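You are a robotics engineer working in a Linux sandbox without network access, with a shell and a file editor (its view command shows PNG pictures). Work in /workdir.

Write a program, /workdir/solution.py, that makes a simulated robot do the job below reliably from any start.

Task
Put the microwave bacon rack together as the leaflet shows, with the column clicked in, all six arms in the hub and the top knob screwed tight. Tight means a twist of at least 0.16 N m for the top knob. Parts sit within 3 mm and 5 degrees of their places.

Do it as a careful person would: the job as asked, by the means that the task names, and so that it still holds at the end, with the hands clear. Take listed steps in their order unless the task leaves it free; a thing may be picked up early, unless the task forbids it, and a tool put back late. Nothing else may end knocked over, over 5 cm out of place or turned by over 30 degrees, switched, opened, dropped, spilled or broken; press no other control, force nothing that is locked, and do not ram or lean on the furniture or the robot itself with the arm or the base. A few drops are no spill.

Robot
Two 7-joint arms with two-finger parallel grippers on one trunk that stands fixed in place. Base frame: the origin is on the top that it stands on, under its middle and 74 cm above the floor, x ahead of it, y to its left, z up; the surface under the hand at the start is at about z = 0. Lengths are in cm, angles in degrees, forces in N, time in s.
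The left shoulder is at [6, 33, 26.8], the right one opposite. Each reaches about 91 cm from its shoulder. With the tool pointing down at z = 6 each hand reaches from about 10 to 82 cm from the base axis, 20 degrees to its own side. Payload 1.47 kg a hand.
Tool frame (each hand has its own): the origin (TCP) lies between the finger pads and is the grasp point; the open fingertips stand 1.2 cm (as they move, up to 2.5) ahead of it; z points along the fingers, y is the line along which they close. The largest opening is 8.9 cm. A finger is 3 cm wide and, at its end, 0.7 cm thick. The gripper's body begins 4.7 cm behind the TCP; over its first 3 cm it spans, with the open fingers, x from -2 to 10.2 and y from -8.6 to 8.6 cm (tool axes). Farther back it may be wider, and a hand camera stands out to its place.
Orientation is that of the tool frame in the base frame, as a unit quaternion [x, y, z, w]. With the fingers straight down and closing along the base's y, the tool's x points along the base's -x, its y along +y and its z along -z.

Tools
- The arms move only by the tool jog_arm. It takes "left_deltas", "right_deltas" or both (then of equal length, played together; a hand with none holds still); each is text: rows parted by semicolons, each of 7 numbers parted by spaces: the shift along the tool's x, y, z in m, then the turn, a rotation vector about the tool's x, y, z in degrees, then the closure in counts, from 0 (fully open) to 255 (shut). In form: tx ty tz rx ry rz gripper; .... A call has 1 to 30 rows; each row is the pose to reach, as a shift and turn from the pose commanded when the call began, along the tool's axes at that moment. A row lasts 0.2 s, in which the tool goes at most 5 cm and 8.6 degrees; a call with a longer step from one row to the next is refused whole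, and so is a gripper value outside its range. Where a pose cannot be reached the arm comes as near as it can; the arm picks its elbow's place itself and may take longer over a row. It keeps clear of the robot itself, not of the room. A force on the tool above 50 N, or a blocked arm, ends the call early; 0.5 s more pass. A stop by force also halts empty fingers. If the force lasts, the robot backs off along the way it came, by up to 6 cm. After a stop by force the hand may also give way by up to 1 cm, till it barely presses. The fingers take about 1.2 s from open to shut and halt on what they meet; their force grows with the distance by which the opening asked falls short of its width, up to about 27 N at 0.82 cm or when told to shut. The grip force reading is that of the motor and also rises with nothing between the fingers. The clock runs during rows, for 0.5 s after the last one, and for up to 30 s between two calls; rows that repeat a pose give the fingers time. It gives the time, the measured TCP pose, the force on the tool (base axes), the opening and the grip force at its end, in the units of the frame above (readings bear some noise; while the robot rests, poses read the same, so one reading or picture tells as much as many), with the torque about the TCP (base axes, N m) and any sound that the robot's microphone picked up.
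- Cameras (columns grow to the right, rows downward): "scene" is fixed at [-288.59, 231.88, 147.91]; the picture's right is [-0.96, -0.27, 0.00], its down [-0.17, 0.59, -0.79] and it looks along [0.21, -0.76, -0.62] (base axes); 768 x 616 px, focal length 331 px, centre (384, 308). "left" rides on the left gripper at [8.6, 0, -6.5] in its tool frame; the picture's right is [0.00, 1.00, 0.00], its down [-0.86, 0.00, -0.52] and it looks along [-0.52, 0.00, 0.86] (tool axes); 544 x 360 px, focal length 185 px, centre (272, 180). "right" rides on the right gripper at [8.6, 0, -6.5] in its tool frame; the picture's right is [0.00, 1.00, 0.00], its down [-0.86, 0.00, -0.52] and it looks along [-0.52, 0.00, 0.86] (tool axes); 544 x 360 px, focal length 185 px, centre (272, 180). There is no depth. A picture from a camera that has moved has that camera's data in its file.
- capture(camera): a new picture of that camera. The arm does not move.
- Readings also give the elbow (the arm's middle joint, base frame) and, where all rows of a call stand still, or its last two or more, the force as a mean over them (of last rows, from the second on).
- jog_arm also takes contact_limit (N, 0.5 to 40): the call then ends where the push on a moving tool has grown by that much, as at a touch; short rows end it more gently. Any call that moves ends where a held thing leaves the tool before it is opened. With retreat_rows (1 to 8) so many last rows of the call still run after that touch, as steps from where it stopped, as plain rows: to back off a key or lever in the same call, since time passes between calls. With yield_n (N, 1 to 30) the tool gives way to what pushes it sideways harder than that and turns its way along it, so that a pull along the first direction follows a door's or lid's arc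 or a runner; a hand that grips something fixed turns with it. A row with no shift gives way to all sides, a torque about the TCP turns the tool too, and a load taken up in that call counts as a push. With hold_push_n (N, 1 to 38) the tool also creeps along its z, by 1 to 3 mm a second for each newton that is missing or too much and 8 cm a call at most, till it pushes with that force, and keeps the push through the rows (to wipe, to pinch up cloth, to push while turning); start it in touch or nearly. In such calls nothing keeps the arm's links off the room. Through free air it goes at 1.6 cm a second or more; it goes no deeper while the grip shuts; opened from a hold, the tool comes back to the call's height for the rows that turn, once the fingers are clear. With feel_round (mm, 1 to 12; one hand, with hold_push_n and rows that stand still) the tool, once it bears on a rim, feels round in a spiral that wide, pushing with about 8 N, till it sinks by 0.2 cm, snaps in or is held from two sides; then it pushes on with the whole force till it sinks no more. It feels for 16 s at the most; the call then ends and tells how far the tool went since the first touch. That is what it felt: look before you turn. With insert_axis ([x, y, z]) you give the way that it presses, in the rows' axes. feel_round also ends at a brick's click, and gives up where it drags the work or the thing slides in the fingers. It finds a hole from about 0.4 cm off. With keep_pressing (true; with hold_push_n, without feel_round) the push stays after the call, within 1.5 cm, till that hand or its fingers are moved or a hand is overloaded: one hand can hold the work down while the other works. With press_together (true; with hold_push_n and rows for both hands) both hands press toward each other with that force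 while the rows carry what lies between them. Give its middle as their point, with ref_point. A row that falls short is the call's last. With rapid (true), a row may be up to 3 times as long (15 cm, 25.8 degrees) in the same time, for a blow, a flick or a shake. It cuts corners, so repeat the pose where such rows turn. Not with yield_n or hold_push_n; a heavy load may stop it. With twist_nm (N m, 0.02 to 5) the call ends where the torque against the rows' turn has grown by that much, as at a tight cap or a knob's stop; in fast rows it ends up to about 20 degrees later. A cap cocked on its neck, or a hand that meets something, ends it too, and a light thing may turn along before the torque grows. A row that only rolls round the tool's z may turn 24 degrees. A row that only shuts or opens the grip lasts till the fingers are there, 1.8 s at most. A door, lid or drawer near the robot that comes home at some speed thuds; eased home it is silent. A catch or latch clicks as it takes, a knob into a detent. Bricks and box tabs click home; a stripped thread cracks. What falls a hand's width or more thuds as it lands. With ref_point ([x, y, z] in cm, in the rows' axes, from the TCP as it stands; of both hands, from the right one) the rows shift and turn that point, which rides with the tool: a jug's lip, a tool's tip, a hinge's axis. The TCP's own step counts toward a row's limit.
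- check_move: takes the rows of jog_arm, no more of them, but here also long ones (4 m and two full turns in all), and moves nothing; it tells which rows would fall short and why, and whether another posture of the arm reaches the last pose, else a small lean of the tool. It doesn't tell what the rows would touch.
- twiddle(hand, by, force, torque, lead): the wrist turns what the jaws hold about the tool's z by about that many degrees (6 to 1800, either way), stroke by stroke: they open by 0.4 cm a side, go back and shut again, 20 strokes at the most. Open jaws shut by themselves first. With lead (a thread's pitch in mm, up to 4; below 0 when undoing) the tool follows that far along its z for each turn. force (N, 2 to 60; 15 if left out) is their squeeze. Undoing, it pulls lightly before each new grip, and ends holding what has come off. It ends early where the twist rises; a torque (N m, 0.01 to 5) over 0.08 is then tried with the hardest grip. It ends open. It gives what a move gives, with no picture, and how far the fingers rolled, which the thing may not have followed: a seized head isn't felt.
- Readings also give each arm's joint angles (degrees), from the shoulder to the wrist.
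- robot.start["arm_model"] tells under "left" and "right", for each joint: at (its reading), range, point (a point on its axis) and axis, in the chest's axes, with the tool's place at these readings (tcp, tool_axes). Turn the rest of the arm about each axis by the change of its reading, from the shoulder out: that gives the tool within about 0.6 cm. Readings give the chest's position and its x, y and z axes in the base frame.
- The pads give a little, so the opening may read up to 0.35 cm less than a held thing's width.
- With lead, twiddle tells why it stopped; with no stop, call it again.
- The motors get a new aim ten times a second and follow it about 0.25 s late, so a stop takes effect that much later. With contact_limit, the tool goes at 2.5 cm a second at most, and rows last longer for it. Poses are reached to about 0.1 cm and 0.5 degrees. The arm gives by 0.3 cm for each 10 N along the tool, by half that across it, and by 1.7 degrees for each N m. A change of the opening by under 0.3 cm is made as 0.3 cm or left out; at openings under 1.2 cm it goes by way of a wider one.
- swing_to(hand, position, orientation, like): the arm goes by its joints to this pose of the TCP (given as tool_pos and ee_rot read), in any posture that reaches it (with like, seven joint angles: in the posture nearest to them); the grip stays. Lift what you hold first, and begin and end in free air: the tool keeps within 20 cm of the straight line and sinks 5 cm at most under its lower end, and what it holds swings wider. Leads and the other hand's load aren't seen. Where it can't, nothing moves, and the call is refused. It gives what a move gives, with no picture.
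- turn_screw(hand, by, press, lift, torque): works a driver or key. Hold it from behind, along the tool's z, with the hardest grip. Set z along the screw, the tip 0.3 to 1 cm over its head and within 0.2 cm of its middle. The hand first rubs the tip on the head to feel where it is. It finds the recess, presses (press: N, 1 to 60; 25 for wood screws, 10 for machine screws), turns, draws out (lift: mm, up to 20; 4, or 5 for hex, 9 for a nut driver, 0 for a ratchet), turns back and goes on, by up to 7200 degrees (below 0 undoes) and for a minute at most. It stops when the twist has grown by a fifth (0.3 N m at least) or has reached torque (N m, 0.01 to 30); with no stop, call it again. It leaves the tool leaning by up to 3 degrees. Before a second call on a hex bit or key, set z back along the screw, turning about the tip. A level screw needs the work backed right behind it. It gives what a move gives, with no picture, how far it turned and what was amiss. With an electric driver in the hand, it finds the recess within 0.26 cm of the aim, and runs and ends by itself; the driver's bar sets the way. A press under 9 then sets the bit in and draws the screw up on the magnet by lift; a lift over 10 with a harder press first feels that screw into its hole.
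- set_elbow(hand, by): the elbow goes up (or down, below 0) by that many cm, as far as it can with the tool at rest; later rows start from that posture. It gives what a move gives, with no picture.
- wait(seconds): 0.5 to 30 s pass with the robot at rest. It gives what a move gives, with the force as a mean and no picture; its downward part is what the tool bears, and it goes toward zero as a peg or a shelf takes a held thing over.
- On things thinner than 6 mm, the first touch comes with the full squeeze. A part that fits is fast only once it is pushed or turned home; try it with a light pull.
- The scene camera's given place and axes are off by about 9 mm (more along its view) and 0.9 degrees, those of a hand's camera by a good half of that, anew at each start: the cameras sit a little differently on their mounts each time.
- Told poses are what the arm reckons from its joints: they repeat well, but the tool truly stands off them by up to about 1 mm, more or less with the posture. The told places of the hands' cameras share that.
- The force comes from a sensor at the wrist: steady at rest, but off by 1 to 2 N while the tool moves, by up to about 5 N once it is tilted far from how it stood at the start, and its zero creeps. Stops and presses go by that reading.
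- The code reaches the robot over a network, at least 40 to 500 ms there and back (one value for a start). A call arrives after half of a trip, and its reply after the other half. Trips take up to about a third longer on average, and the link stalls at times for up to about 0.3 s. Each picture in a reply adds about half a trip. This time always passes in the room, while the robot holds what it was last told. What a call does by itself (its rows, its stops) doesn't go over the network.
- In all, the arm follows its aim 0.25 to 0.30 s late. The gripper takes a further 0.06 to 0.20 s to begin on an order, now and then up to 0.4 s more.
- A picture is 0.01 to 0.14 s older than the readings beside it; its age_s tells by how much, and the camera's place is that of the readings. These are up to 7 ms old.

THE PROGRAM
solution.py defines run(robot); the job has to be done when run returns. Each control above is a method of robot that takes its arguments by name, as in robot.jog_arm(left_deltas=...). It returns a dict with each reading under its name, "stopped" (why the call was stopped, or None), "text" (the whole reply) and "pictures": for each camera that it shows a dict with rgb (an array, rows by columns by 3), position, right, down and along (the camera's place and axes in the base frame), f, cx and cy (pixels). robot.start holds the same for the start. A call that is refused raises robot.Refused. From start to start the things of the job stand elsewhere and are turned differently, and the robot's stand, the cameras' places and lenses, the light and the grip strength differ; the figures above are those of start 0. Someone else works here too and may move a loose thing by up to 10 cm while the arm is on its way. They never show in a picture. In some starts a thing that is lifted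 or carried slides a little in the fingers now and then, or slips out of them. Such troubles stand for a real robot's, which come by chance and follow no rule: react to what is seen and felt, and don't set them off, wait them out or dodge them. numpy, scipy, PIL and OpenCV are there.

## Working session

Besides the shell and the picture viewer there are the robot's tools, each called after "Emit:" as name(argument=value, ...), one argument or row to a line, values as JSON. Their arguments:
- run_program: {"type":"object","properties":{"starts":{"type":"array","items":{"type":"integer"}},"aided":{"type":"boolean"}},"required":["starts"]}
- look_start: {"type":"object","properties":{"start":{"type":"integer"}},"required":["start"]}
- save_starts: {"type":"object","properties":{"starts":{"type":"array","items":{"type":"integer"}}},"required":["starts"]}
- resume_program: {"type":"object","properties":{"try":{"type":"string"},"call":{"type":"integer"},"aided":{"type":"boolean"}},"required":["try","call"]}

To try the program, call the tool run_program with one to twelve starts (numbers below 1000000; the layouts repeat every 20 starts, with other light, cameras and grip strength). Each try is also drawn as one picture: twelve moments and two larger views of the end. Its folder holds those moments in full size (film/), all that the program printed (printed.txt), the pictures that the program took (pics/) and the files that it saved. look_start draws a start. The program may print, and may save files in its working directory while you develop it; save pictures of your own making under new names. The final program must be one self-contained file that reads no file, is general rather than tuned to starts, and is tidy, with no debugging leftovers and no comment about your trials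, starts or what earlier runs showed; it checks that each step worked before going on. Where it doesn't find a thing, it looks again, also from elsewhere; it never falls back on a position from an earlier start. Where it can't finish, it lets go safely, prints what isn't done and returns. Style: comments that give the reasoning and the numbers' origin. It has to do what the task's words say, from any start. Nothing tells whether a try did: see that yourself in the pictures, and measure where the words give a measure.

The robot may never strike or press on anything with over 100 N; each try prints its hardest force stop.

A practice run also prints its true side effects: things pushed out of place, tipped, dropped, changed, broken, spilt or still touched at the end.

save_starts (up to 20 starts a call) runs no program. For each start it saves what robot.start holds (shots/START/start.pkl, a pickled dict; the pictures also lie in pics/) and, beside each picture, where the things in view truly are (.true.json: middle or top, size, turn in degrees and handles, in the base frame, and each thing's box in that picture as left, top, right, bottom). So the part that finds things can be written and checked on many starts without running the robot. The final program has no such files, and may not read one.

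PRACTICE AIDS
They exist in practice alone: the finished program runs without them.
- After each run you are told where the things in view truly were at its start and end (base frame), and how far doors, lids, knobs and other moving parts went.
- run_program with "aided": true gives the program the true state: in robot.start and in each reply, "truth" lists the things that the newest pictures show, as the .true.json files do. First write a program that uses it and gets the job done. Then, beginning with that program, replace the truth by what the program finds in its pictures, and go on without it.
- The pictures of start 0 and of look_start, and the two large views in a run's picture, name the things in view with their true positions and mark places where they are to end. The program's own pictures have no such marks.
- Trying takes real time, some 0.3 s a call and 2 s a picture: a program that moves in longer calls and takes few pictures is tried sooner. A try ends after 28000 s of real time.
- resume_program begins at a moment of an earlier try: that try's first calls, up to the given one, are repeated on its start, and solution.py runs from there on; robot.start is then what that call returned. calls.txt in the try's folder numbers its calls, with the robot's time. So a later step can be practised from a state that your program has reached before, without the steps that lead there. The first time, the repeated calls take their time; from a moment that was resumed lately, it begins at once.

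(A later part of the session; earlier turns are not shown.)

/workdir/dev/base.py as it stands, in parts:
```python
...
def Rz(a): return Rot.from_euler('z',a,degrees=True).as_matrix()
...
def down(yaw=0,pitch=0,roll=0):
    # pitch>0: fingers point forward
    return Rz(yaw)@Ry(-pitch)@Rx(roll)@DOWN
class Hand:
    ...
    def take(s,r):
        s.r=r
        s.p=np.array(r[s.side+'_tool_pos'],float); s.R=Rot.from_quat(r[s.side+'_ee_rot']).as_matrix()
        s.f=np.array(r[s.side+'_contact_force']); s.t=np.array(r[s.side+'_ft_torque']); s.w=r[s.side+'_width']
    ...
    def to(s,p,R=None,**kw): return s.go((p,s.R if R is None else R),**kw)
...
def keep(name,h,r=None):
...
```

View /workdir/dev/o.png

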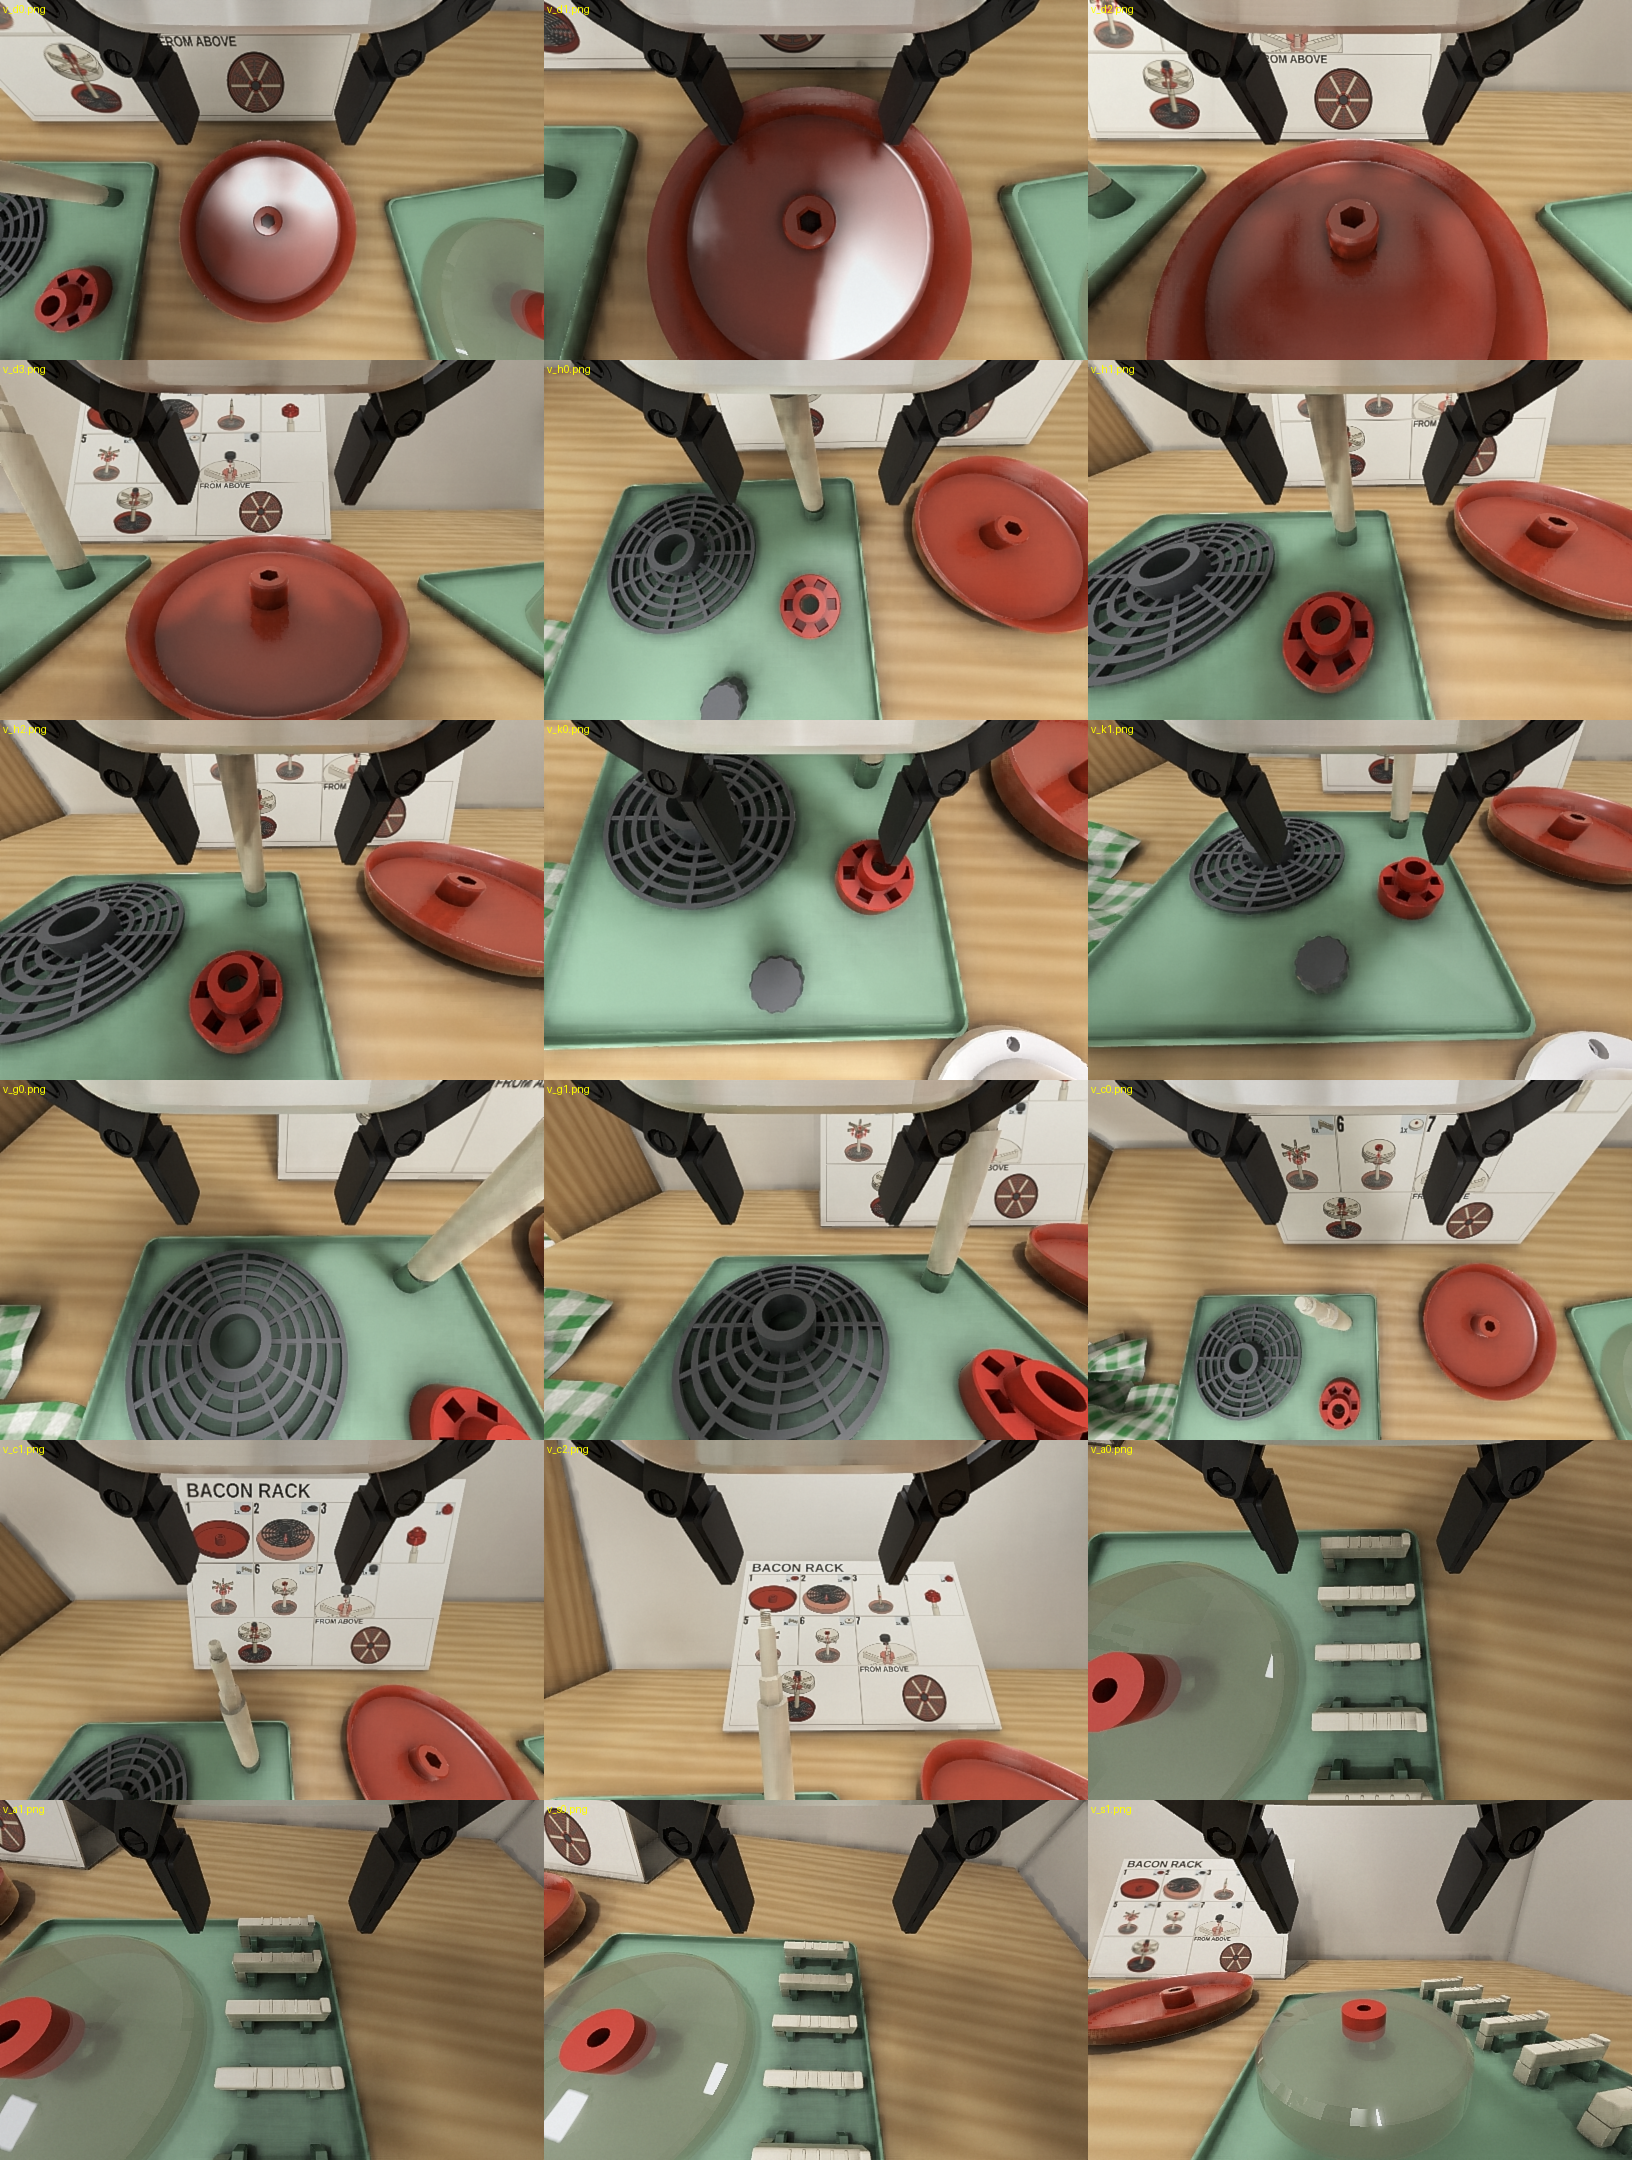

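```bash
cd /workdir; cat > dev/kin.py <<'E'
import pickle,numpy as np
from scipy.spatial.transform import Rotation as Rot
def fk(m,q):
    R=np.eye(3);t=np.zeros(3);pts=[];ax=[]
    for a,p,x,qq in zip(m['at'],m['point'],m['axis'],q):
        p=np.array(p);x=np.array(x)/np.linalg.norm(x)
        pts.append(R@p+t);ax.append(R@x)
        r=Rot.from_rotvec(x*np.radians(qq-a)).as_matrix()
        t=t+R@(p-r@p);R=R@r
    return R@np.array(m['tcp'])+t+[0,0,26.8],R@np.array(m['tool_axes']).T,np.array(pts)+[0,0,26.8],np.array(ax)
if __name__=='__main__':
    np.set_printoptions(precision=2,suppress=True,linewidth=150)
    s=pickle.load(open('shots/1/start.pkl','rb'));m=s['arm_model']['right']
    print(s['right_joint angles'],s['right_elbow'])
    for q in [[97.9,5.2,-74.1,144.1,11.6,51.7,-174.0],[75.5,-24.7,-53.5,160.4,-33.2,38.7,-138.0],[64.6,-24.5,-40.4,160.2,-26.6,41.3,-142.8],[59.5,-26.2,-33.7,159.4,-23.7,44.6,-144.7],[57.7,-28.6,28.2,165.5,-42.2,43.5,-64.5]]:
        p,R,pts,ax=fk(m,q);print(p,pts[3],pts[4])
    p,R,pts,ax=fk(m,[0]*7);print(p,R,pts,ax,sep='\n')
    p,R,pts,ax=fk(s['arm_model']['left'],[0]*7);print(p,R,pts,ax,sep='\n')
    for i in range(20):
        s=pickle.load(open(f'shots/{i}/start.pkl','rb'));print(i,s['right_joint angles'],s['right_elbow'],s['left_joint angles'],s['left_elbow'])
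E
python3 dev/kin.py
cat > dev/top.py <<'E'
import pickle,numpy as np,cv2
def top(c,x0,x1,y0,y1,s,z=0):
    X,Y=np.meshgrid(np.arange(x1,x0,-1/s),np.arange(y1,y0,-1/s),indexing='ij')
    P=np.stack([X,Y,X*0+z],-1)-c['position']
    d=P@c['along'];u=c['cx']+c['f']*(P@c['right'])/d;v=c['cy']+c['f']*(P@c['down'])/d
    u[d<=0]=-9
    return cv2.remap(c['rgb'],(u-.5).astype('f4'),(v-.5).astype('f4'),cv2.INTER_LINEAR)
if __name__=='__main__':
    rows=[]
    for i in range(20):
        s=pickle.load(open(f'shots/{i}/start.pkl','rb'))
        im=top(s['pictures']['right'],15,85,-70,0,4)
        for y in range(-70,0,10): cv2.line(im,(-y*4,0),(-y*4,280),(0,0,255),1); cv2.putText(im,str(y),(-y*4-26,275),0,.33,(255,255,255))
        cv2.putText(im,str(i),(3,15),0,.5,(255,255,0));rows.append(im)
    cv2.imwrite('dev/o.png',np.vstack([np.hstack(rows[k*5:k*5+5]) for k in range(4)])[:,:,::-1])
E
python3 dev/top.py
```

```text
[83.3, -21.3, -52.8, 126.3, -18.2, 67.9, -140.6] [9.3, -41.09, 55.3]
[ 34.75 -19.01   6.28] [ 10.43 -28.26  55.85] [ 34.85 -19.73  32.09]
[ 33.21 -19.15   7.86] [  7.73 -43.17  54.73] [ 28.   -25.12  32.44]
[ 33.12 -19.37   9.5 ] [  5.42 -42.15  55.12] [ 27.37 -24.49  34.15]
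[ 33.09 -19.34  11.14] [  3.93 -42.25  55.02] [ 27.05 -24.11  35.79]
[20.49 -6.1  13.3 ] [ -1.42 -40.1   54.74] [  6.8  -12.89  34.12]
[ -4.1  -33.   115.04]
[[-1.  0. -0.]
 [-0. -1.  0.]
 [-0.  0.  1.]]
[[  6.   -33.    26.8 ]
 [  6.   -33.    26.8 ]
 [  6.   -33.    56.1 ]
 [ 11.25 -33.    56.11]
 [  3.5  -33.    90.36]
 [  3.5  -33.    90.36]
 [ -4.1  -32.99 100.06]]
[[ 0.  0.  1.]
 [ 0.  1.  0.]
 [-0.  0.  1.]
 [-0.  1. -0.]
 [ 0.  0.  1.]
 [-0.  1. -0.]
 [-0.  0.  1.]]
[ -4.11  33.01 115.04]
[[-1. -0. -0.]
 [ 0. -1.  0.]
 [-0.  0.  1.]]
[[  6.    33.    26.8 ]
 [  6.    33.    26.8 ]
 [  6.    33.    56.11]
 [ 11.25  33.    56.11]
 [  3.49  33.    90.36]
 [  3.49  33.    90.36]
 [ -4.11  33.   100.06]]
[[ 0.  0. -1.]
 [ 0.  1.  0.]
 [ 0. -0. -1.]
 [ 0.  1. -0.]
 [ 0. -0. -1.]
 [ 0.  1. -0.]
 [ 0. -0. -1.]]
0 [46.7, -19.1, -10.3, 123.4, -3.4, 75.4, -142.3] [3.49, -37.11, 56.19] [72.8, -19.5, -44.0, 125.8, -14.4, 69.1, -144.2] [7.58, 40.0, 55.69]
1 [83.3, -21.3, -52.8, 126.3, -18.2, 67.9, -140.6] [9.3, -41.09, 55.3] [52.7, -9.1, -23.1, 115.7, -3.7, 72.7, -149.1] [7.71, 34.11, 56.5]
2 [55.3, -26.0, -29.7, 121.9, -12.7, 81.3, -149.8] [3.21, -41.71, 55.1] [39.9, -12.6, -13.5, 119.8, -3.1, 72.5, -152.4] [5.7, 34.9, 56.5]
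3 [52.7, -25.0, -29.9, 132.1, -12.9, 70.4, -150.5] [3.09, -41.11, 55.3] [37.7, -21.0, -15.4, 121.4, -5.6, 78.9, -155.5] [2.29, 37.61, 56.01]
4 [42.1, -16.7, -18.0, 126.9, -5.5, 69.1, -153.2] [4.41, -36.7, 56.3] [36.2, -16.7, -13.1, 128.0, -4.0, 68.4, -154.8] [3.89, 36.0, 56.3]
5 [28.6, 1.6, 5.5, 111.7, -0.2, 66.7, -145.8] [11.12, -29.71, 55.89] [82.0, -43.9, -46.1, 124.0, -30.1, 89.7, -134.7] [7.29, 51.09, 50.41]
6 [42.3, -16.4, -18.3, 128.4, -5.5, 67.4, -153.3] [4.47, -36.61, 56.3] [49.4, -23.6, -13.8, 120.5, -5.5, 82.5, -142.5] [2.4, 39.2, 55.7]
7 [54.1, -14.7, -26.9, 122.5, -6.9, 70.8, -149.8] [6.19, -36.69, 56.31] [63.4, -20.7, -48.3, 120.1, -15.9, 74.6, -158.6] [6.3, 41.09, 55.41]
8 [82.3, -25.1, -49.2, 119.8, -19.2, 77.9, -139.9] [8.69, -42.8, 54.81] [90.5, -34.6, -56.3, 126.2, -29.1, 76.5, -133.1] [10.51, 47.18, 52.58]
9 [51.0, -27.5, -28.0, 128.3, -12.9, 76.8, -151.3] [2.01, -41.89, 54.92] [38.8, -15.6, -14.6, 126.5, -4.2, 68.7, -153.9] [4.5, 35.91, 56.41]
10 [48.9, -32.6, -16.0, 126.2, -8.5, 85.4, -144.0] [-0.49, -42.6, 54.19] [61.0, -22.5, -22.1, 118.6, -8.4, 82.4, -138.6] [4.49, 39.81, 55.69]
11 [52.8, -25.3, -30.0, 131.6, -13.0, 71.2, -150.5] [3.02, -41.32, 55.2] [46.6, -12.6, -7.2, 112.8, -1.6, 79.7, -140.2] [5.6, 34.39, 56.51]
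12 [61.6, -24.0, -34.7, 123.9, -13.6, 76.8, -147.3] [4.9, -41.42, 55.3] [61.6, -28.7, -24.0, 123.8, -11.3, 82.8, -138.3] [3.2, 42.69, 54.81]
13 [82.0, -25.9, -49.0, 120.1, -19.7, 78.3, -139.8] [8.6, -43.19, 54.7] [47.8, -21.0, -11.8, 120.6, -4.3, 80.0, -142.4] [2.99, 37.89, 56.01]
14 [53.7, -24.3, -29.7, 128.3, -12.3, 73.5, -150.1] [3.39, -40.92, 55.4] [39.7, -10.3, -13.0, 123.8, -2.6, 66.3, -152.0] [6.58, 34.0, 56.51]
15 [71.3, -48.0, -39.8, 127.2, -28.4, 92.8, -139.4] [3.09, -52.1, 49.41] [29.0, 1.3, 5.2, 110.4, -0.1, 68.3, -145.8] [10.88, 29.71, 56.0]
16 [30.2, -4.1, 0.2, 116.3, 0.0, 67.6, -149.7] [8.7, -31.4, 56.38] [78.9, -52.0, -44.2, 129.2, -33.4, 92.9, -134.1] [5.59, 54.1, 47.81]
17 [67.1, -39.4, -37.7, 124.0, -22.8, 89.1, -143.3] [2.98, -48.4, 52.09] [30.5, 4.8, 6.3, 106.5, -0.5, 68.7, -143.0] [12.3, 28.6, 55.62]
18 [54.3, -19.3, -16.7, 123.5, -5.7, 75.1, -140.0] [4.3, -37.9, 56.11] [64.3, -37.1, -26.7, 127.8, -15.8, 86.5, -136.6] [2.09, 46.61, 53.0]
19 [82.6, -24.0, -50.3, 122.1, -19.0, 74.6, -140.0] [8.9, -42.3, 54.91] [65.0, -27.6, -26.6, 125.1, -12.1, 80.1, -136.8] [4.19, 42.52, 55.01]
```

View /workdir/dev/o.png

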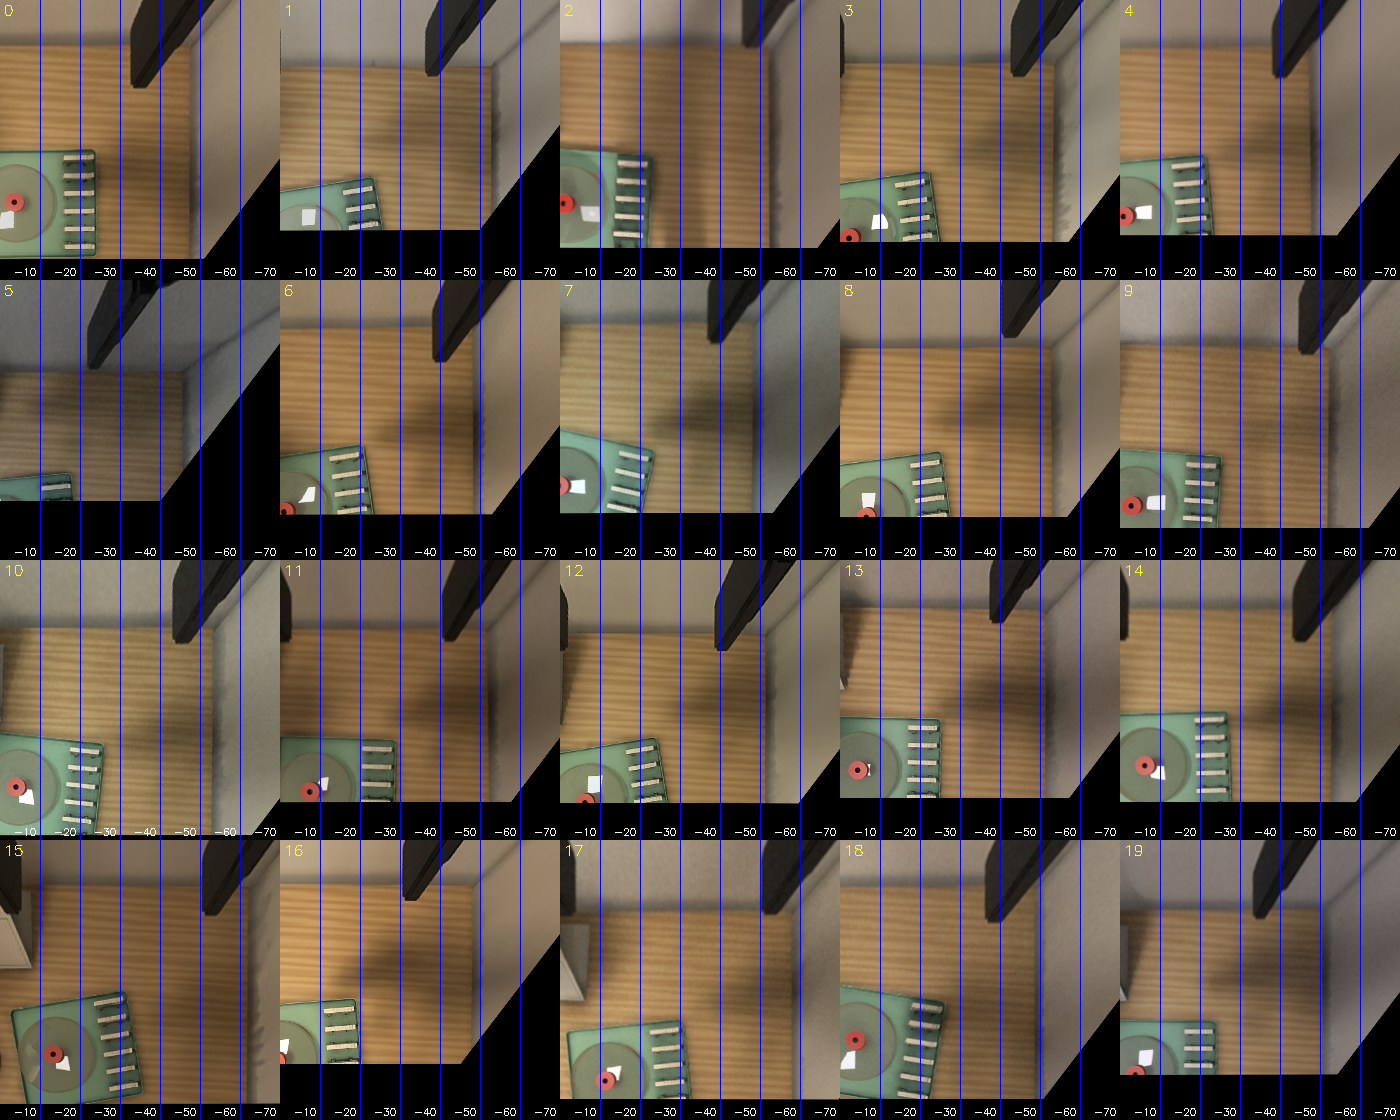

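```bash
cd /workdir; cat >> dev/base.py <<'E'
def rod(v):
    return cv2.Rodrigues(np.asarray(v,float))[0]
def logR(R):
    return Rot.from_matrix(R).as_rotvec()
class Chain:
    def __init__(s,start,side):
        m=start['arm_model'][side]
        s.side=side
        C=np.array(start['chest axes']).T;c=np.array(start['chest position'])
        s.at=np.radians(m['at']);s.lim=np.radians(m['range'])
        s.pt=np.array(m['point'])@C.T+c;s.ax=np.array(m['axis'])@C.T;s.ax/=np.linalg.norm(s.ax,axis=1)[:,None]
        s.tcp=C@m['tcp']+c;s.T=C@np.array(m['tool_axes']).T
    def fk(s,q):
        R=np.eye(3);t=np.zeros(3);P=[];A=[]
        for p,x,d in zip(s.pt,s.ax,q-s.at):
            P.append(R@p+t);A.append(R@x);r=rod(x*d);t=t+R@(p-r@p);R=R@r
        return R@s.tcp+t,R@s.T,np.array(P),np.array(A)
    def ik(s,p,R,q,q3):
        q=np.array(q,float);q[2]=q3;free=[0,1,3,4,5,6]
        for i in range(60):
            p1,R1,P,A=s.fk(q)
            e=np.r_[(p-p1)/30,logR(R@R1.T)]
            if np.abs(e).max()<1e-4: return q
            J=np.c_[np.cross(A,p1-P)/30,A].T[:,free]
            d=np.linalg.solve(J.T@J+1e-4*np.eye(6),J.T@e)
            q[free]+=d*min(1,.4/np.abs(d).max())
    def plane(s,p,R):
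        sg=1 if s.side=='right' else -1
        th=np.arctan2(*(p-s.pt[0])[1::-1]);psi=np.arctan2(-R[1,0],-R[0,0])
        q=np.array([sg*th,0,0,2.2,0,1,(sg*(th-psi))%(2*np.pi)-np.pi])
        return s.ik(p,R,q,0)
def swing(h,p,R,q=None):
    ch=Chain(h.robot.start,h.side);p=np.array(p,float)
    if q is None: q=ch.plane(p,R)
    try:
        r=h.robot.swing_to(hand=h.side,position=list(map(float,p)),orientation=list(map(float,Rot.from_matrix(R).as_quat())),like=[float(v) for v in np.degrees(q)])
    except h.robot.Refused as e:
        print('REFUSED',p,e);return None
    h.take(r);print('swing',r['clock'],p,h.p,np.degrees(q).round(0),r[h.side+'_joint angles'],r['stopped']);return r
E
cat > dev/e3.py <<'E'
def run(robot):
    L=Hand(robot,'left');R=Hand(robot,'right')
    r=swing(R,[45,-28,32],down(-30)); print(r['text'])
    i=0
    for yaw in [45,100,155,210,265,320]:
        swing(L,[33,36,27],down(yaw)); keep('y%02d'%i,L);i+=1
    for yaw in [320,270,210,150,90,30]:
        L.to([33,22,27],down(yaw,-20)); print(L.p,L.r['left_joint angles']);keep('y%02d'%i,L);i+=1
    for yaw in [30,90,150,210,270]:
        L.to(np.array([31,18,11])+Rz(yaw)@[2,0,0],down(yaw,0)); print(L.p,L.r['left_joint angles']);keep('y%02d'%i,L);i+=1
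    L.to([31,18,27])
    swing(L,[31,57,27],down(270))
    for yaw in [270,210,150,90]:
        L.to(np.array([31,56,11])+Rz(yaw)@[1,0,0],down(yaw,0)); print(L.p,L.r['left_joint angles']);keep('y%02d'%i,L);i+=1
    L.to([31,57,27])
E
cat dev/base.py dev/e3.py > solution.py
```

```text
(no output)
```

Emit:
run_program(
  starts=[1],
)

```text
start 1: the program ran to its end; ended at 54 s after 46 calls; force stops 0; side effects: none; picture: runs/004_start1/film.png
truly, at the start (base frame, cm): drip dish middle [33.2, 19.9, 1.5], turned -81.0 degrees; round grate middle [31.1, 53.7, 1.7], turned -90.0 degrees; rack hub middle [25.5, 39.7, 2.2], turned -90.0 degrees; rack arm middle [36.7, -18.5, 2.1], turned -81.0 degrees; rack arm middle [32.8, -19.2, 2.1], turned -81.0 degrees; rack arm middle [28.8, -19.8, 2.1], turned -81.0 degrees; splatter shield middle [24.5, -6.0, 2.5], turned -81.0 degrees; rack column middle [36.0, 39.0, 10.4], turned -90.0 degrees; bacon rack leaflet middle [56.4, 31.5, 13.3], turned -90.0 degrees; second bacon rack tray middle [25.3, -10.6, 1.0], turned -81.0 degrees
truly, at the end (base frame, cm): drip dish middle [33.2, 19.9, 1.5], turned -81.0 degrees; round grate middle [31.1, 53.7, 1.7], turned -90.0 degrees; rack hub middle [25.5, 39.7, 2.2], turned -90.0 degrees; rack arm middle [36.7, -18.5, 2.1], turned -81.0 degrees; rack arm middle [32.8, -19.2, 2.1], turned -81.0 degrees; rack arm middle [28.8, -19.8, 2.1], turned -81.0 degrees; splatter shield middle [24.5, -6.0, 2.5], turned -81.0 degrees; rack column middle [36.0, 39.0, 10.4], turned -90.0 degrees; top knob middle [18.3, 46.5, 1.8], turned -90.0 degrees; first bacon rack tray middle [27.5, 48.5, 1.3], turned -90.0 degrees; green napkin middle [22.1, 75.8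, 1.7], its own corners [[30.2, 81.9, 0.1], [24.6, 71.8, 0.1], [22.8, 61.1, 0.0], [10.9, 83.9, 0.1]], 40% lying open; bacon rack leaflet middle [56.4, 31.5, 13.3], turned -90.0 degrees; second bacon rack tray middle [25.3, -10.6, 1.0], turned -81.0 degrees
orque: [0.0, -0.01, 0.0]
left_width: 8.88
left_gripper_force: 0.0
left_joint angles: [52.7, -9.1, -23.1, 115.7, -3.7, 72.7, -149.0]
left_elbow: [7.71, 34.11, 56.5]
right_tool_pos: [45.0, -27.99, 32.02]
right_ee_rot: [0.259, 0.966, 0.002, -0.001]
right_contact_force: [-0.1, 0.1, 0.1]
right_ft_torque: [-0.01, -0.01, 0.0]
right_width: 8.88
right_gripper_force: 0.1
right_joint angles: [8.5, -16.7, -1.2, 118.9, -0.1, 77.8, -142.5]
right_elbow: [2.7, -33.59, 56.41]
chest position: [0.02, 0.01, 26.81]
chest axes: [[1.0, 0.0, 0.0], [0.0, 1.0, 0.0], [0.0, 0.0, 1.0]]
swing 4.3 [33. 36. 27.] [32.93 36.03 27.  ] [  -6.  -42.    0.  145.    0.   76. -141.] [-4.0, -41.9, -1.9, 145.3, -1.2, 76.5, -140.0] None
swing 6.2 [33. 36. 27.] [32.97 36.   26.99] [ -6. -42.   0. 145.   0.  76. -86.] [-5.9, -41.7, -0.4, 145.2, -0.2, 76.5, -86.0] None
swing 8.2 [33. 36. 27.] [32.97 36.01 26.96] [ -6. -42.   0. 145.   0.  76. -31.] [-5.8, -41.6, -0.5, 145.3, -0.2, 76.4, -31.1] None
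swing 10.1 [33. 36. 27.] [33.   36.02 27.05] [ -6. -42.   0. 145.   0.  76.  24.] [-6.4, -41.7, -0.1, 145.2, 0.2, 76.5, 23.5] None
swing 12.0 [33. 36. 27.] [32.99 36.   27.  ] [ -6. -42.   0. 145.   0.  76.  79.] [-8.4, -41.7, 1.6, 145.2, 1.1, 76.5, 77.5] None
swing 14.0 [33. 36. 27.] [32.97 35.99 26.99] [ -6. -42.   0. 145.   0.  76. 134.] [-6.5, -41.7, 0.2, 145.3, 0.1, 76.4, 133.6] None
[33.01 21.96 26.97] [-2.3, -21.9, 24.5, 128.1, 1.8, 90.5, 158.6]
[33.01 22.05 27.03] [10.2, -30.1, 20.6, 136.4, -7.5, 81.8, 119.3]
[32.98 22.02 27.01] [27.6, -47.0, 6.0, 151.9, -14.4, 66.2, 67.0]
[33.04 21.97 27.03] [45.0, -59.7, -19.4, 157.9, -20.0, 60.9, 9.0]
[33.   21.95 26.96] [67.8, -62.6, -43.5, 147.4, -23.3, 73.6, -46.6]
[33.01 22.06 26.99] [94.0, -62.0, -56.4, 131.2, -27.4, 94.8, -93.3]
[32.77 19.   10.99] [94.9, -53.7, -68.0, 155.3, -55.1, 65.7, -80.2]
[30.97 20.   11.04] [82.2, -46.2, -58.0, 160.5, -46.3, 58.2, -27.0]
[29.31 18.99 10.99] [73.5, -39.4, -46.6, 163.2, -35.7, 52.3, 28.1]
[29.23 17.06 10.99] [64.7, -31.1, -33.3, 162.8, -22.9, 46.2, 81.7]
[31.01 15.95 11.04] [56.4, -23.6, -23.8, 159.6, -13.5, 43.0, 134.3]
swing 43.7 [31. 57. 27.] [31.   57.07 27.  ] [-44. -25.   0. 135.   0.  71.  46.] [-43.0, -25.3, -0.9, 134.3, -0.1, 71.1, 46.4] None
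[30.97 54.91 10.93] [-41.4, -15.2, 0.3, 154.4, -0.2, 40.9, 48.7]
[30.12 55.55 11.01] [-33.5, -16.1, -10.1, 154.8, -4.0, 41.1, -10.1]
[30.12 56.49 11.03] [-24.9, -15.3, -19.9, 153.4, -7.7, 41.3, -68.5]
[30.98 57.01 11.  ] [-15.7, -14.1, -28.7, 151.4, -10.4, 41.5, -126.0]
```

```bash
cd /workdir; cat > dev/ba.py <<'E'
import sys,glob,pickle,numpy as np,cv2
from scipy.optimize import least_squares
from scipy.spatial.transform import Rotation as Rot
from scipy.sparse import lil_matrix
np.set_printoptions(precision=3,suppress=True,linewidth=150)
V=[pickle.load(open(f,'rb')) for f in sorted(glob.glob(sys.argv[1]+'/y??.pkl'))]
G=[cv2.cvtColor(v['rgb'],cv2.COLOR_RGB2GRAY) for v in V]
med=np.max([cv2.GaussianBlur(g,(0,0),2) for g in G],0)
mask=(cv2.dilate((med<75).astype('u1'),np.ones((13,13)))==0).astype('u1');mask[320:]=0
for v in V: v['C']=np.array([v['right'],v['down'],v['along']]).T; u,s,w=np.linalg.svd(v['C']); v['C']=u@w; v['o']=np.array(v['position'])
def proj(v,P):
    X=(P-v['o'])@v['C'];return X[:,:2]/X[:,2:]*v['f']+[v['cx']-.5,v['cy']-.5]
def hit(v,uv,z):
    d=np.c_[(uv-[v['cx']-.5,v['cy']-.5])/v['f'],np.ones(len(uv))]@v['C'].T
    return v['o']+d*((z-v['o'][2])/d[:,2])[:,None]
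# tracks by plane-warped LK from each view's corners near the table
obs=[];P0=[]
for i,v in enumerate(V):
    c=cv2.goodFeaturesToTrack(G[i],120,.03,8,mask=mask,blockSize=5)[:,0]
    X=hit(v,c,0.7)
    for k in range(len(c)):
        if not(5<X[k,0]<47 and -25<X[k,1]<75): continue
        if np.linalg.norm(X[k]-v['o'])>45: continue
        tr=[(i,c[k])]
        h=7;gx,gy=np.meshgrid(np.arange(-h,h+1),np.arange(-h,h+1));T=cv2.getRectSubPix(G[i],(2*h+1,2*h+1),tuple(c[k]),patchType=cv2.CV_32F)
        q=c[k]+np.array([[0,0],[1,0],[0,1]])
        for j,w in enumerate(V):
            if j==i or ((X[k]-w['o'])@w['C'])[2]<5: continue
            p=proj(w,hit(v,q,.7));A=(p[1:]-p[0]).T
            sv=np.linalg.svd(A)[1]
            if sv.max()>1.7 or sv.min()<.6 or not(15<p[0,0]<530 and 15<p[0,1]<340) or not mask[int(p[0,1]),int(p[0,0])]: continue
            H=h+10;M=np.c_[A,p[0]-A@[H,H]]
            W=cv2.warpAffine(G[j].astype('f4'),M,(2*H+1,2*H+1),flags=cv2.INTER_CUBIC|cv2.WARP_INVERSE_MAP)
            r=cv2.matchTemplate(W,T,cv2.TM_CCOEFF_NORMED);_,m,_,(a,b)=cv2.minMaxLoc(r)
            if m<.88 or not(0<a<20 and 0<b<20): continue
            r2=r.copy();r2[max(0,b-2):b+3,max(0,a-2):a+3]=-1
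            if r2.max()>m-.1: continue
            Hs=np.array([[r[b,a+1]+r[b,a-1]-2*m,(r[b+1,a+1]+r[b-1,a-1]-r[b+1,a-1]-r[b-1,a+1])/4],[0,r[b+1,a]+r[b-1,a]-2*m]]);Hs[1,0]=Hs[0,1]
            d=-np.linalg.solve(Hs,[(r[b,a+1]-r[b,a-1])/2,(r[b+1,a]-r[b-1,a])/2])
            tr.append((j,p[0]+A@(np.array([a-10,b-10])+d)))
        if len(tr)>=3:
            obs+=[(len(P0),j,*uv) for j,uv in tr];P0.append(X[k])
obs=np.array(obs);P0=np.array(P0);print(len(P0),len(obs),np.bincount(obs[:,1].astype(int)))
pi=obs[:,0].astype(int);vi=obs[:,1].astype(int);O=np.array([v['o'] for v in V]);C=np.array([v['C'] for v in V]);n=len(V)
def solve(lens,perview):
    def unpack(x): return x[:10],x[10:10+3*n].reshape(-1,3),x[10+3*n:].reshape(-1,3)
    def res(x):
        c,d,P=unpack(x)
        X=np.einsum('ni,nij->nj',P[pi]-O[vi]-d[vi],C[vi])-c[:3];X=X@Rot.from_rotvec(c[3:6],degrees=True).as_matrix()
        u=X[:,:2]/X[:,2:];u=u*(1+c[9]*.01*(u**2).sum(1))[:,None]
        return np.r_[(u*(184.7+c[6])+[271.5+c[7],179.5+c[8]]-obs[:,2:]).ravel(),c[6:]*(0.01 if lens else 1e3),d.ravel()*(5 if perview else 1e3)]
    x=np.r_[np.zeros(10+3*n),P0.ravel()]
    from scipy.sparse import csr_matrix
    from scipy.sparse.linalg import spsolve
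    m=len(obs)
    for it in range(25):
        r=res(x);e=np.linalg.norm(r[:2*m].reshape(-1,2),axis=1);s=max(.3,4*.7**it)
        w=np.r_[np.repeat(1/(1+(e/s)**2),2),np.ones(len(r)-2*m)]
        rows=[];cols=[];vals=[]
        for k in range(10):
            y=x.copy();y[k]+=1e-5;d=(res(y)-r)/1e-5;nz=np.nonzero(d)[0];rows+=[nz];cols+=[nz*0+k];vals+=[d[nz]]
        for k in range(3):
            y=x.copy();y[10+k:10+3*n:3]+=1e-5;d=(res(y)-r)/1e-5;rows+=[np.arange(2*m),2*m+4+3*np.arange(n)+k];cols+=[10+3*np.repeat(vi,2)+k,10+3*np.arange(n)+k];vals+=[d[:2*m],d[2*m+4+k::3]]
            y=x.copy();y[10+3*n+k::3]+=1e-5;d=(res(y)-r)/1e-5;rows+=[np.arange(2*m)];cols+=[10+3*n+3*np.repeat(pi,2)+k];vals+=[d[:2*m]]
        J=csr_matrix((np.concatenate(vals),(np.concatenate(rows),np.concatenate(cols))),shape=(len(r),len(x)))
        from scipy.sparse import diags,eye
        x=x-spsolve((J.T@diags(w)@J+1e-3*eye(len(x))).tocsc(),J.T@(w*r))
    c,d,P=unpack(x);print('lens',lens,'pv',perview,'med',np.median(e).round(3),c,'z',np.percentile(P[:,2],[10,25,50,75]))
    if perview and lens: print(d.T)
    return c
for l,p in [(0,0),(1,0),(0,1),(1,1)]: solve(l,p)
E
time python3 dev/ba.py runs/004_start1
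```

```text
151 615 [33 35 22 51 28 16 38 45 59 35 20 37  3 11 16 13  9 21 39 43 41]
lens 0 pv 0 med 0.155 [-0.363  0.03  -0.619 -0.699  0.097 -0.116 -0.    -0.    -0.    -0.   ] z [0.113 0.875 1.066 2.263]
lens 1 pv 0 med 0.14 [-0.364 -0.018 -0.458 -0.629  0.111 -0.092 -0.899  0.056 -0.518  0.024] z [0.113 0.876 1.036 2.272]
lens 0 pv 1 med 0.099 [-0.364  0.068 -0.645 -0.678  0.082 -0.079 -0.    -0.     0.    -0.   ] z [0.164 1.017 1.087 2.304]
lens 1 pv 1 med 0.101 [-0.379  0.076 -0.586 -0.656  0.079 -0.086 -0.5   -0.113 -0.075 -0.026] z [0.191 1.033 1.103 2.314]
[[-0.011 -0.017 -0.024 -0.032  0.011  0.007 -0.025 -0.003  0.015 -0.029  0.031  0.042  0.01  -0.015 -0.011 -0.011  0.005 -0.008  0.027  0.016  0.022]
 [-0.016 -0.013 -0.018 -0.028 -0.022 -0.024  0.037  0.003  0.009  0.014  0.001  0.009 -0.029  0.024  0.002 -0.005  0.013  0.051 -0.002 -0.017  0.009]
 [-0.014 -0.01  -0.01  -0.019 -0.012  0.029  0.013  0.021 -0.04   0.001  0.026  0.038  0.002  0.033  0.018 -0.026  0.015 -0.009 -0.047 -0.005 -0.005]]
real	0m2.351s
user	0m2.343s
sys	0m0.168s
```

```bash
cd /workdir; cat > dev/vis.py <<'E'
import pickle,numpy as np,cv2
from scipy.spatial.transform import Rotation as Rot
np.set_printoptions(precision=3,suppress=True,linewidth=150)
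CAL1=np.array([-0.364,0.068,-0.645,-0.678,0.082,-0.079])
def load(f,c=CAL1):
    v=pickle.load(open(f,'rb'));C=np.array([v['right'],v['down'],v['along']]).T;u,s,w=np.linalg.svd(C);C=u@w
    v['o']=np.array(v['position'])+C@c[:3];v['C']=C@Rot.from_rotvec(c[3:6],degrees=True).as_matrix();return v
def proj(v,P):
    X=(np.asarray(P)-v['o'])@v['C'];return X[...,:2]/X[...,2:]*v['f']+[v['cx']-.5,v['cy']-.5]
def rect(v,c,e1,e2,half,s,gain=1,grid=1.0):
    # e1 right, e2 up
    hx,hy=half if np.ndim(half) else (half,half)
    a,b=np.meshgrid((np.arange(int(2*hx*s))+.5)/s-hx,hy-(np.arange(int(2*hy*s))+.5)/s)
    uv=proj(v,np.array(c)+a[...,None]*np.array(e1)+b[...,None]*np.array(e2)).astype('f4')
    im=cv2.remap(v['rgb'],uv[...,0],uv[...,1],cv2.INTER_CUBIC);im=np.clip(im*float(gain),0,255).astype('u1').copy()
    if grid:
      for i in range(-int(hx/grid),int(hx/grid)+1):
        for j in range(-int(hy/grid),int(hy/grid)+1):
            cv2.drawMarker(im,(int((hx+i*grid)*s),int((hy-j*grid)*s)),(0,0,255) if i or j else (0,255,255),cv2.MARKER_CROSS,5)
    return im
def top(v,c,half,s,**k): return rect(v,c,[0,-1,0],[1,0,0],half,s,**k)
def save(ims,cols,f='dev/o.png'):
    h=max(i.shape[0] for i in ims);w=max(i.shape[1] for i in ims);W=np.zeros((h*((len(ims)+cols-1)//cols),w*cols,3),'u1')
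    for k,i in enumerate(ims): W[h*(k//cols):h*(k//cols)+i.shape[0],w*(k%cols):w*(k%cols)+i.shape[1]]=i
    cv2.imwrite(f,W[:,:,::-1])
E
python3 - <<'E'
import sys;sys.path.insert(0,'dev')
from vis import *
r='runs/003_start1/';q='runs/004_start1/'
ims=[top(load(r+'d1.pkl'),[33.2,19.9,2.6],2,100,gain=1.6),top(load(r+'d2.pkl'),[33.2,19.9,2.6],2,100,gain=1.6),top(load(r+'d3.pkl'),[33.2,19.9,2.6],2,100,gain=1.6),top(load(q+'y14.pkl'),[33.2,19.9,2.6],2,100,gain=1.6)]
ims+=[top(load(r+n+'.pkl'),[22.8,41.5,2.4],3.33,60,gain=1.3) for n in['h0','h1','k0']]+[top(load(q+'y19.pkl'),[25.5,39.7,2.4],3.33,60,gain=1.3)]
ims+=[top(load(r+n+'.pkl'),[22.8,41.5,3.9],3.33,60,gain=1.3) for n in['h0','h1']]+[top(load(q+'y%d.pkl'%n),[31.1,53.7,2.85],3.33,60,gain=1.6) for n in [17,19]]
save(ims,4)
E
```

```text
(no output)
```

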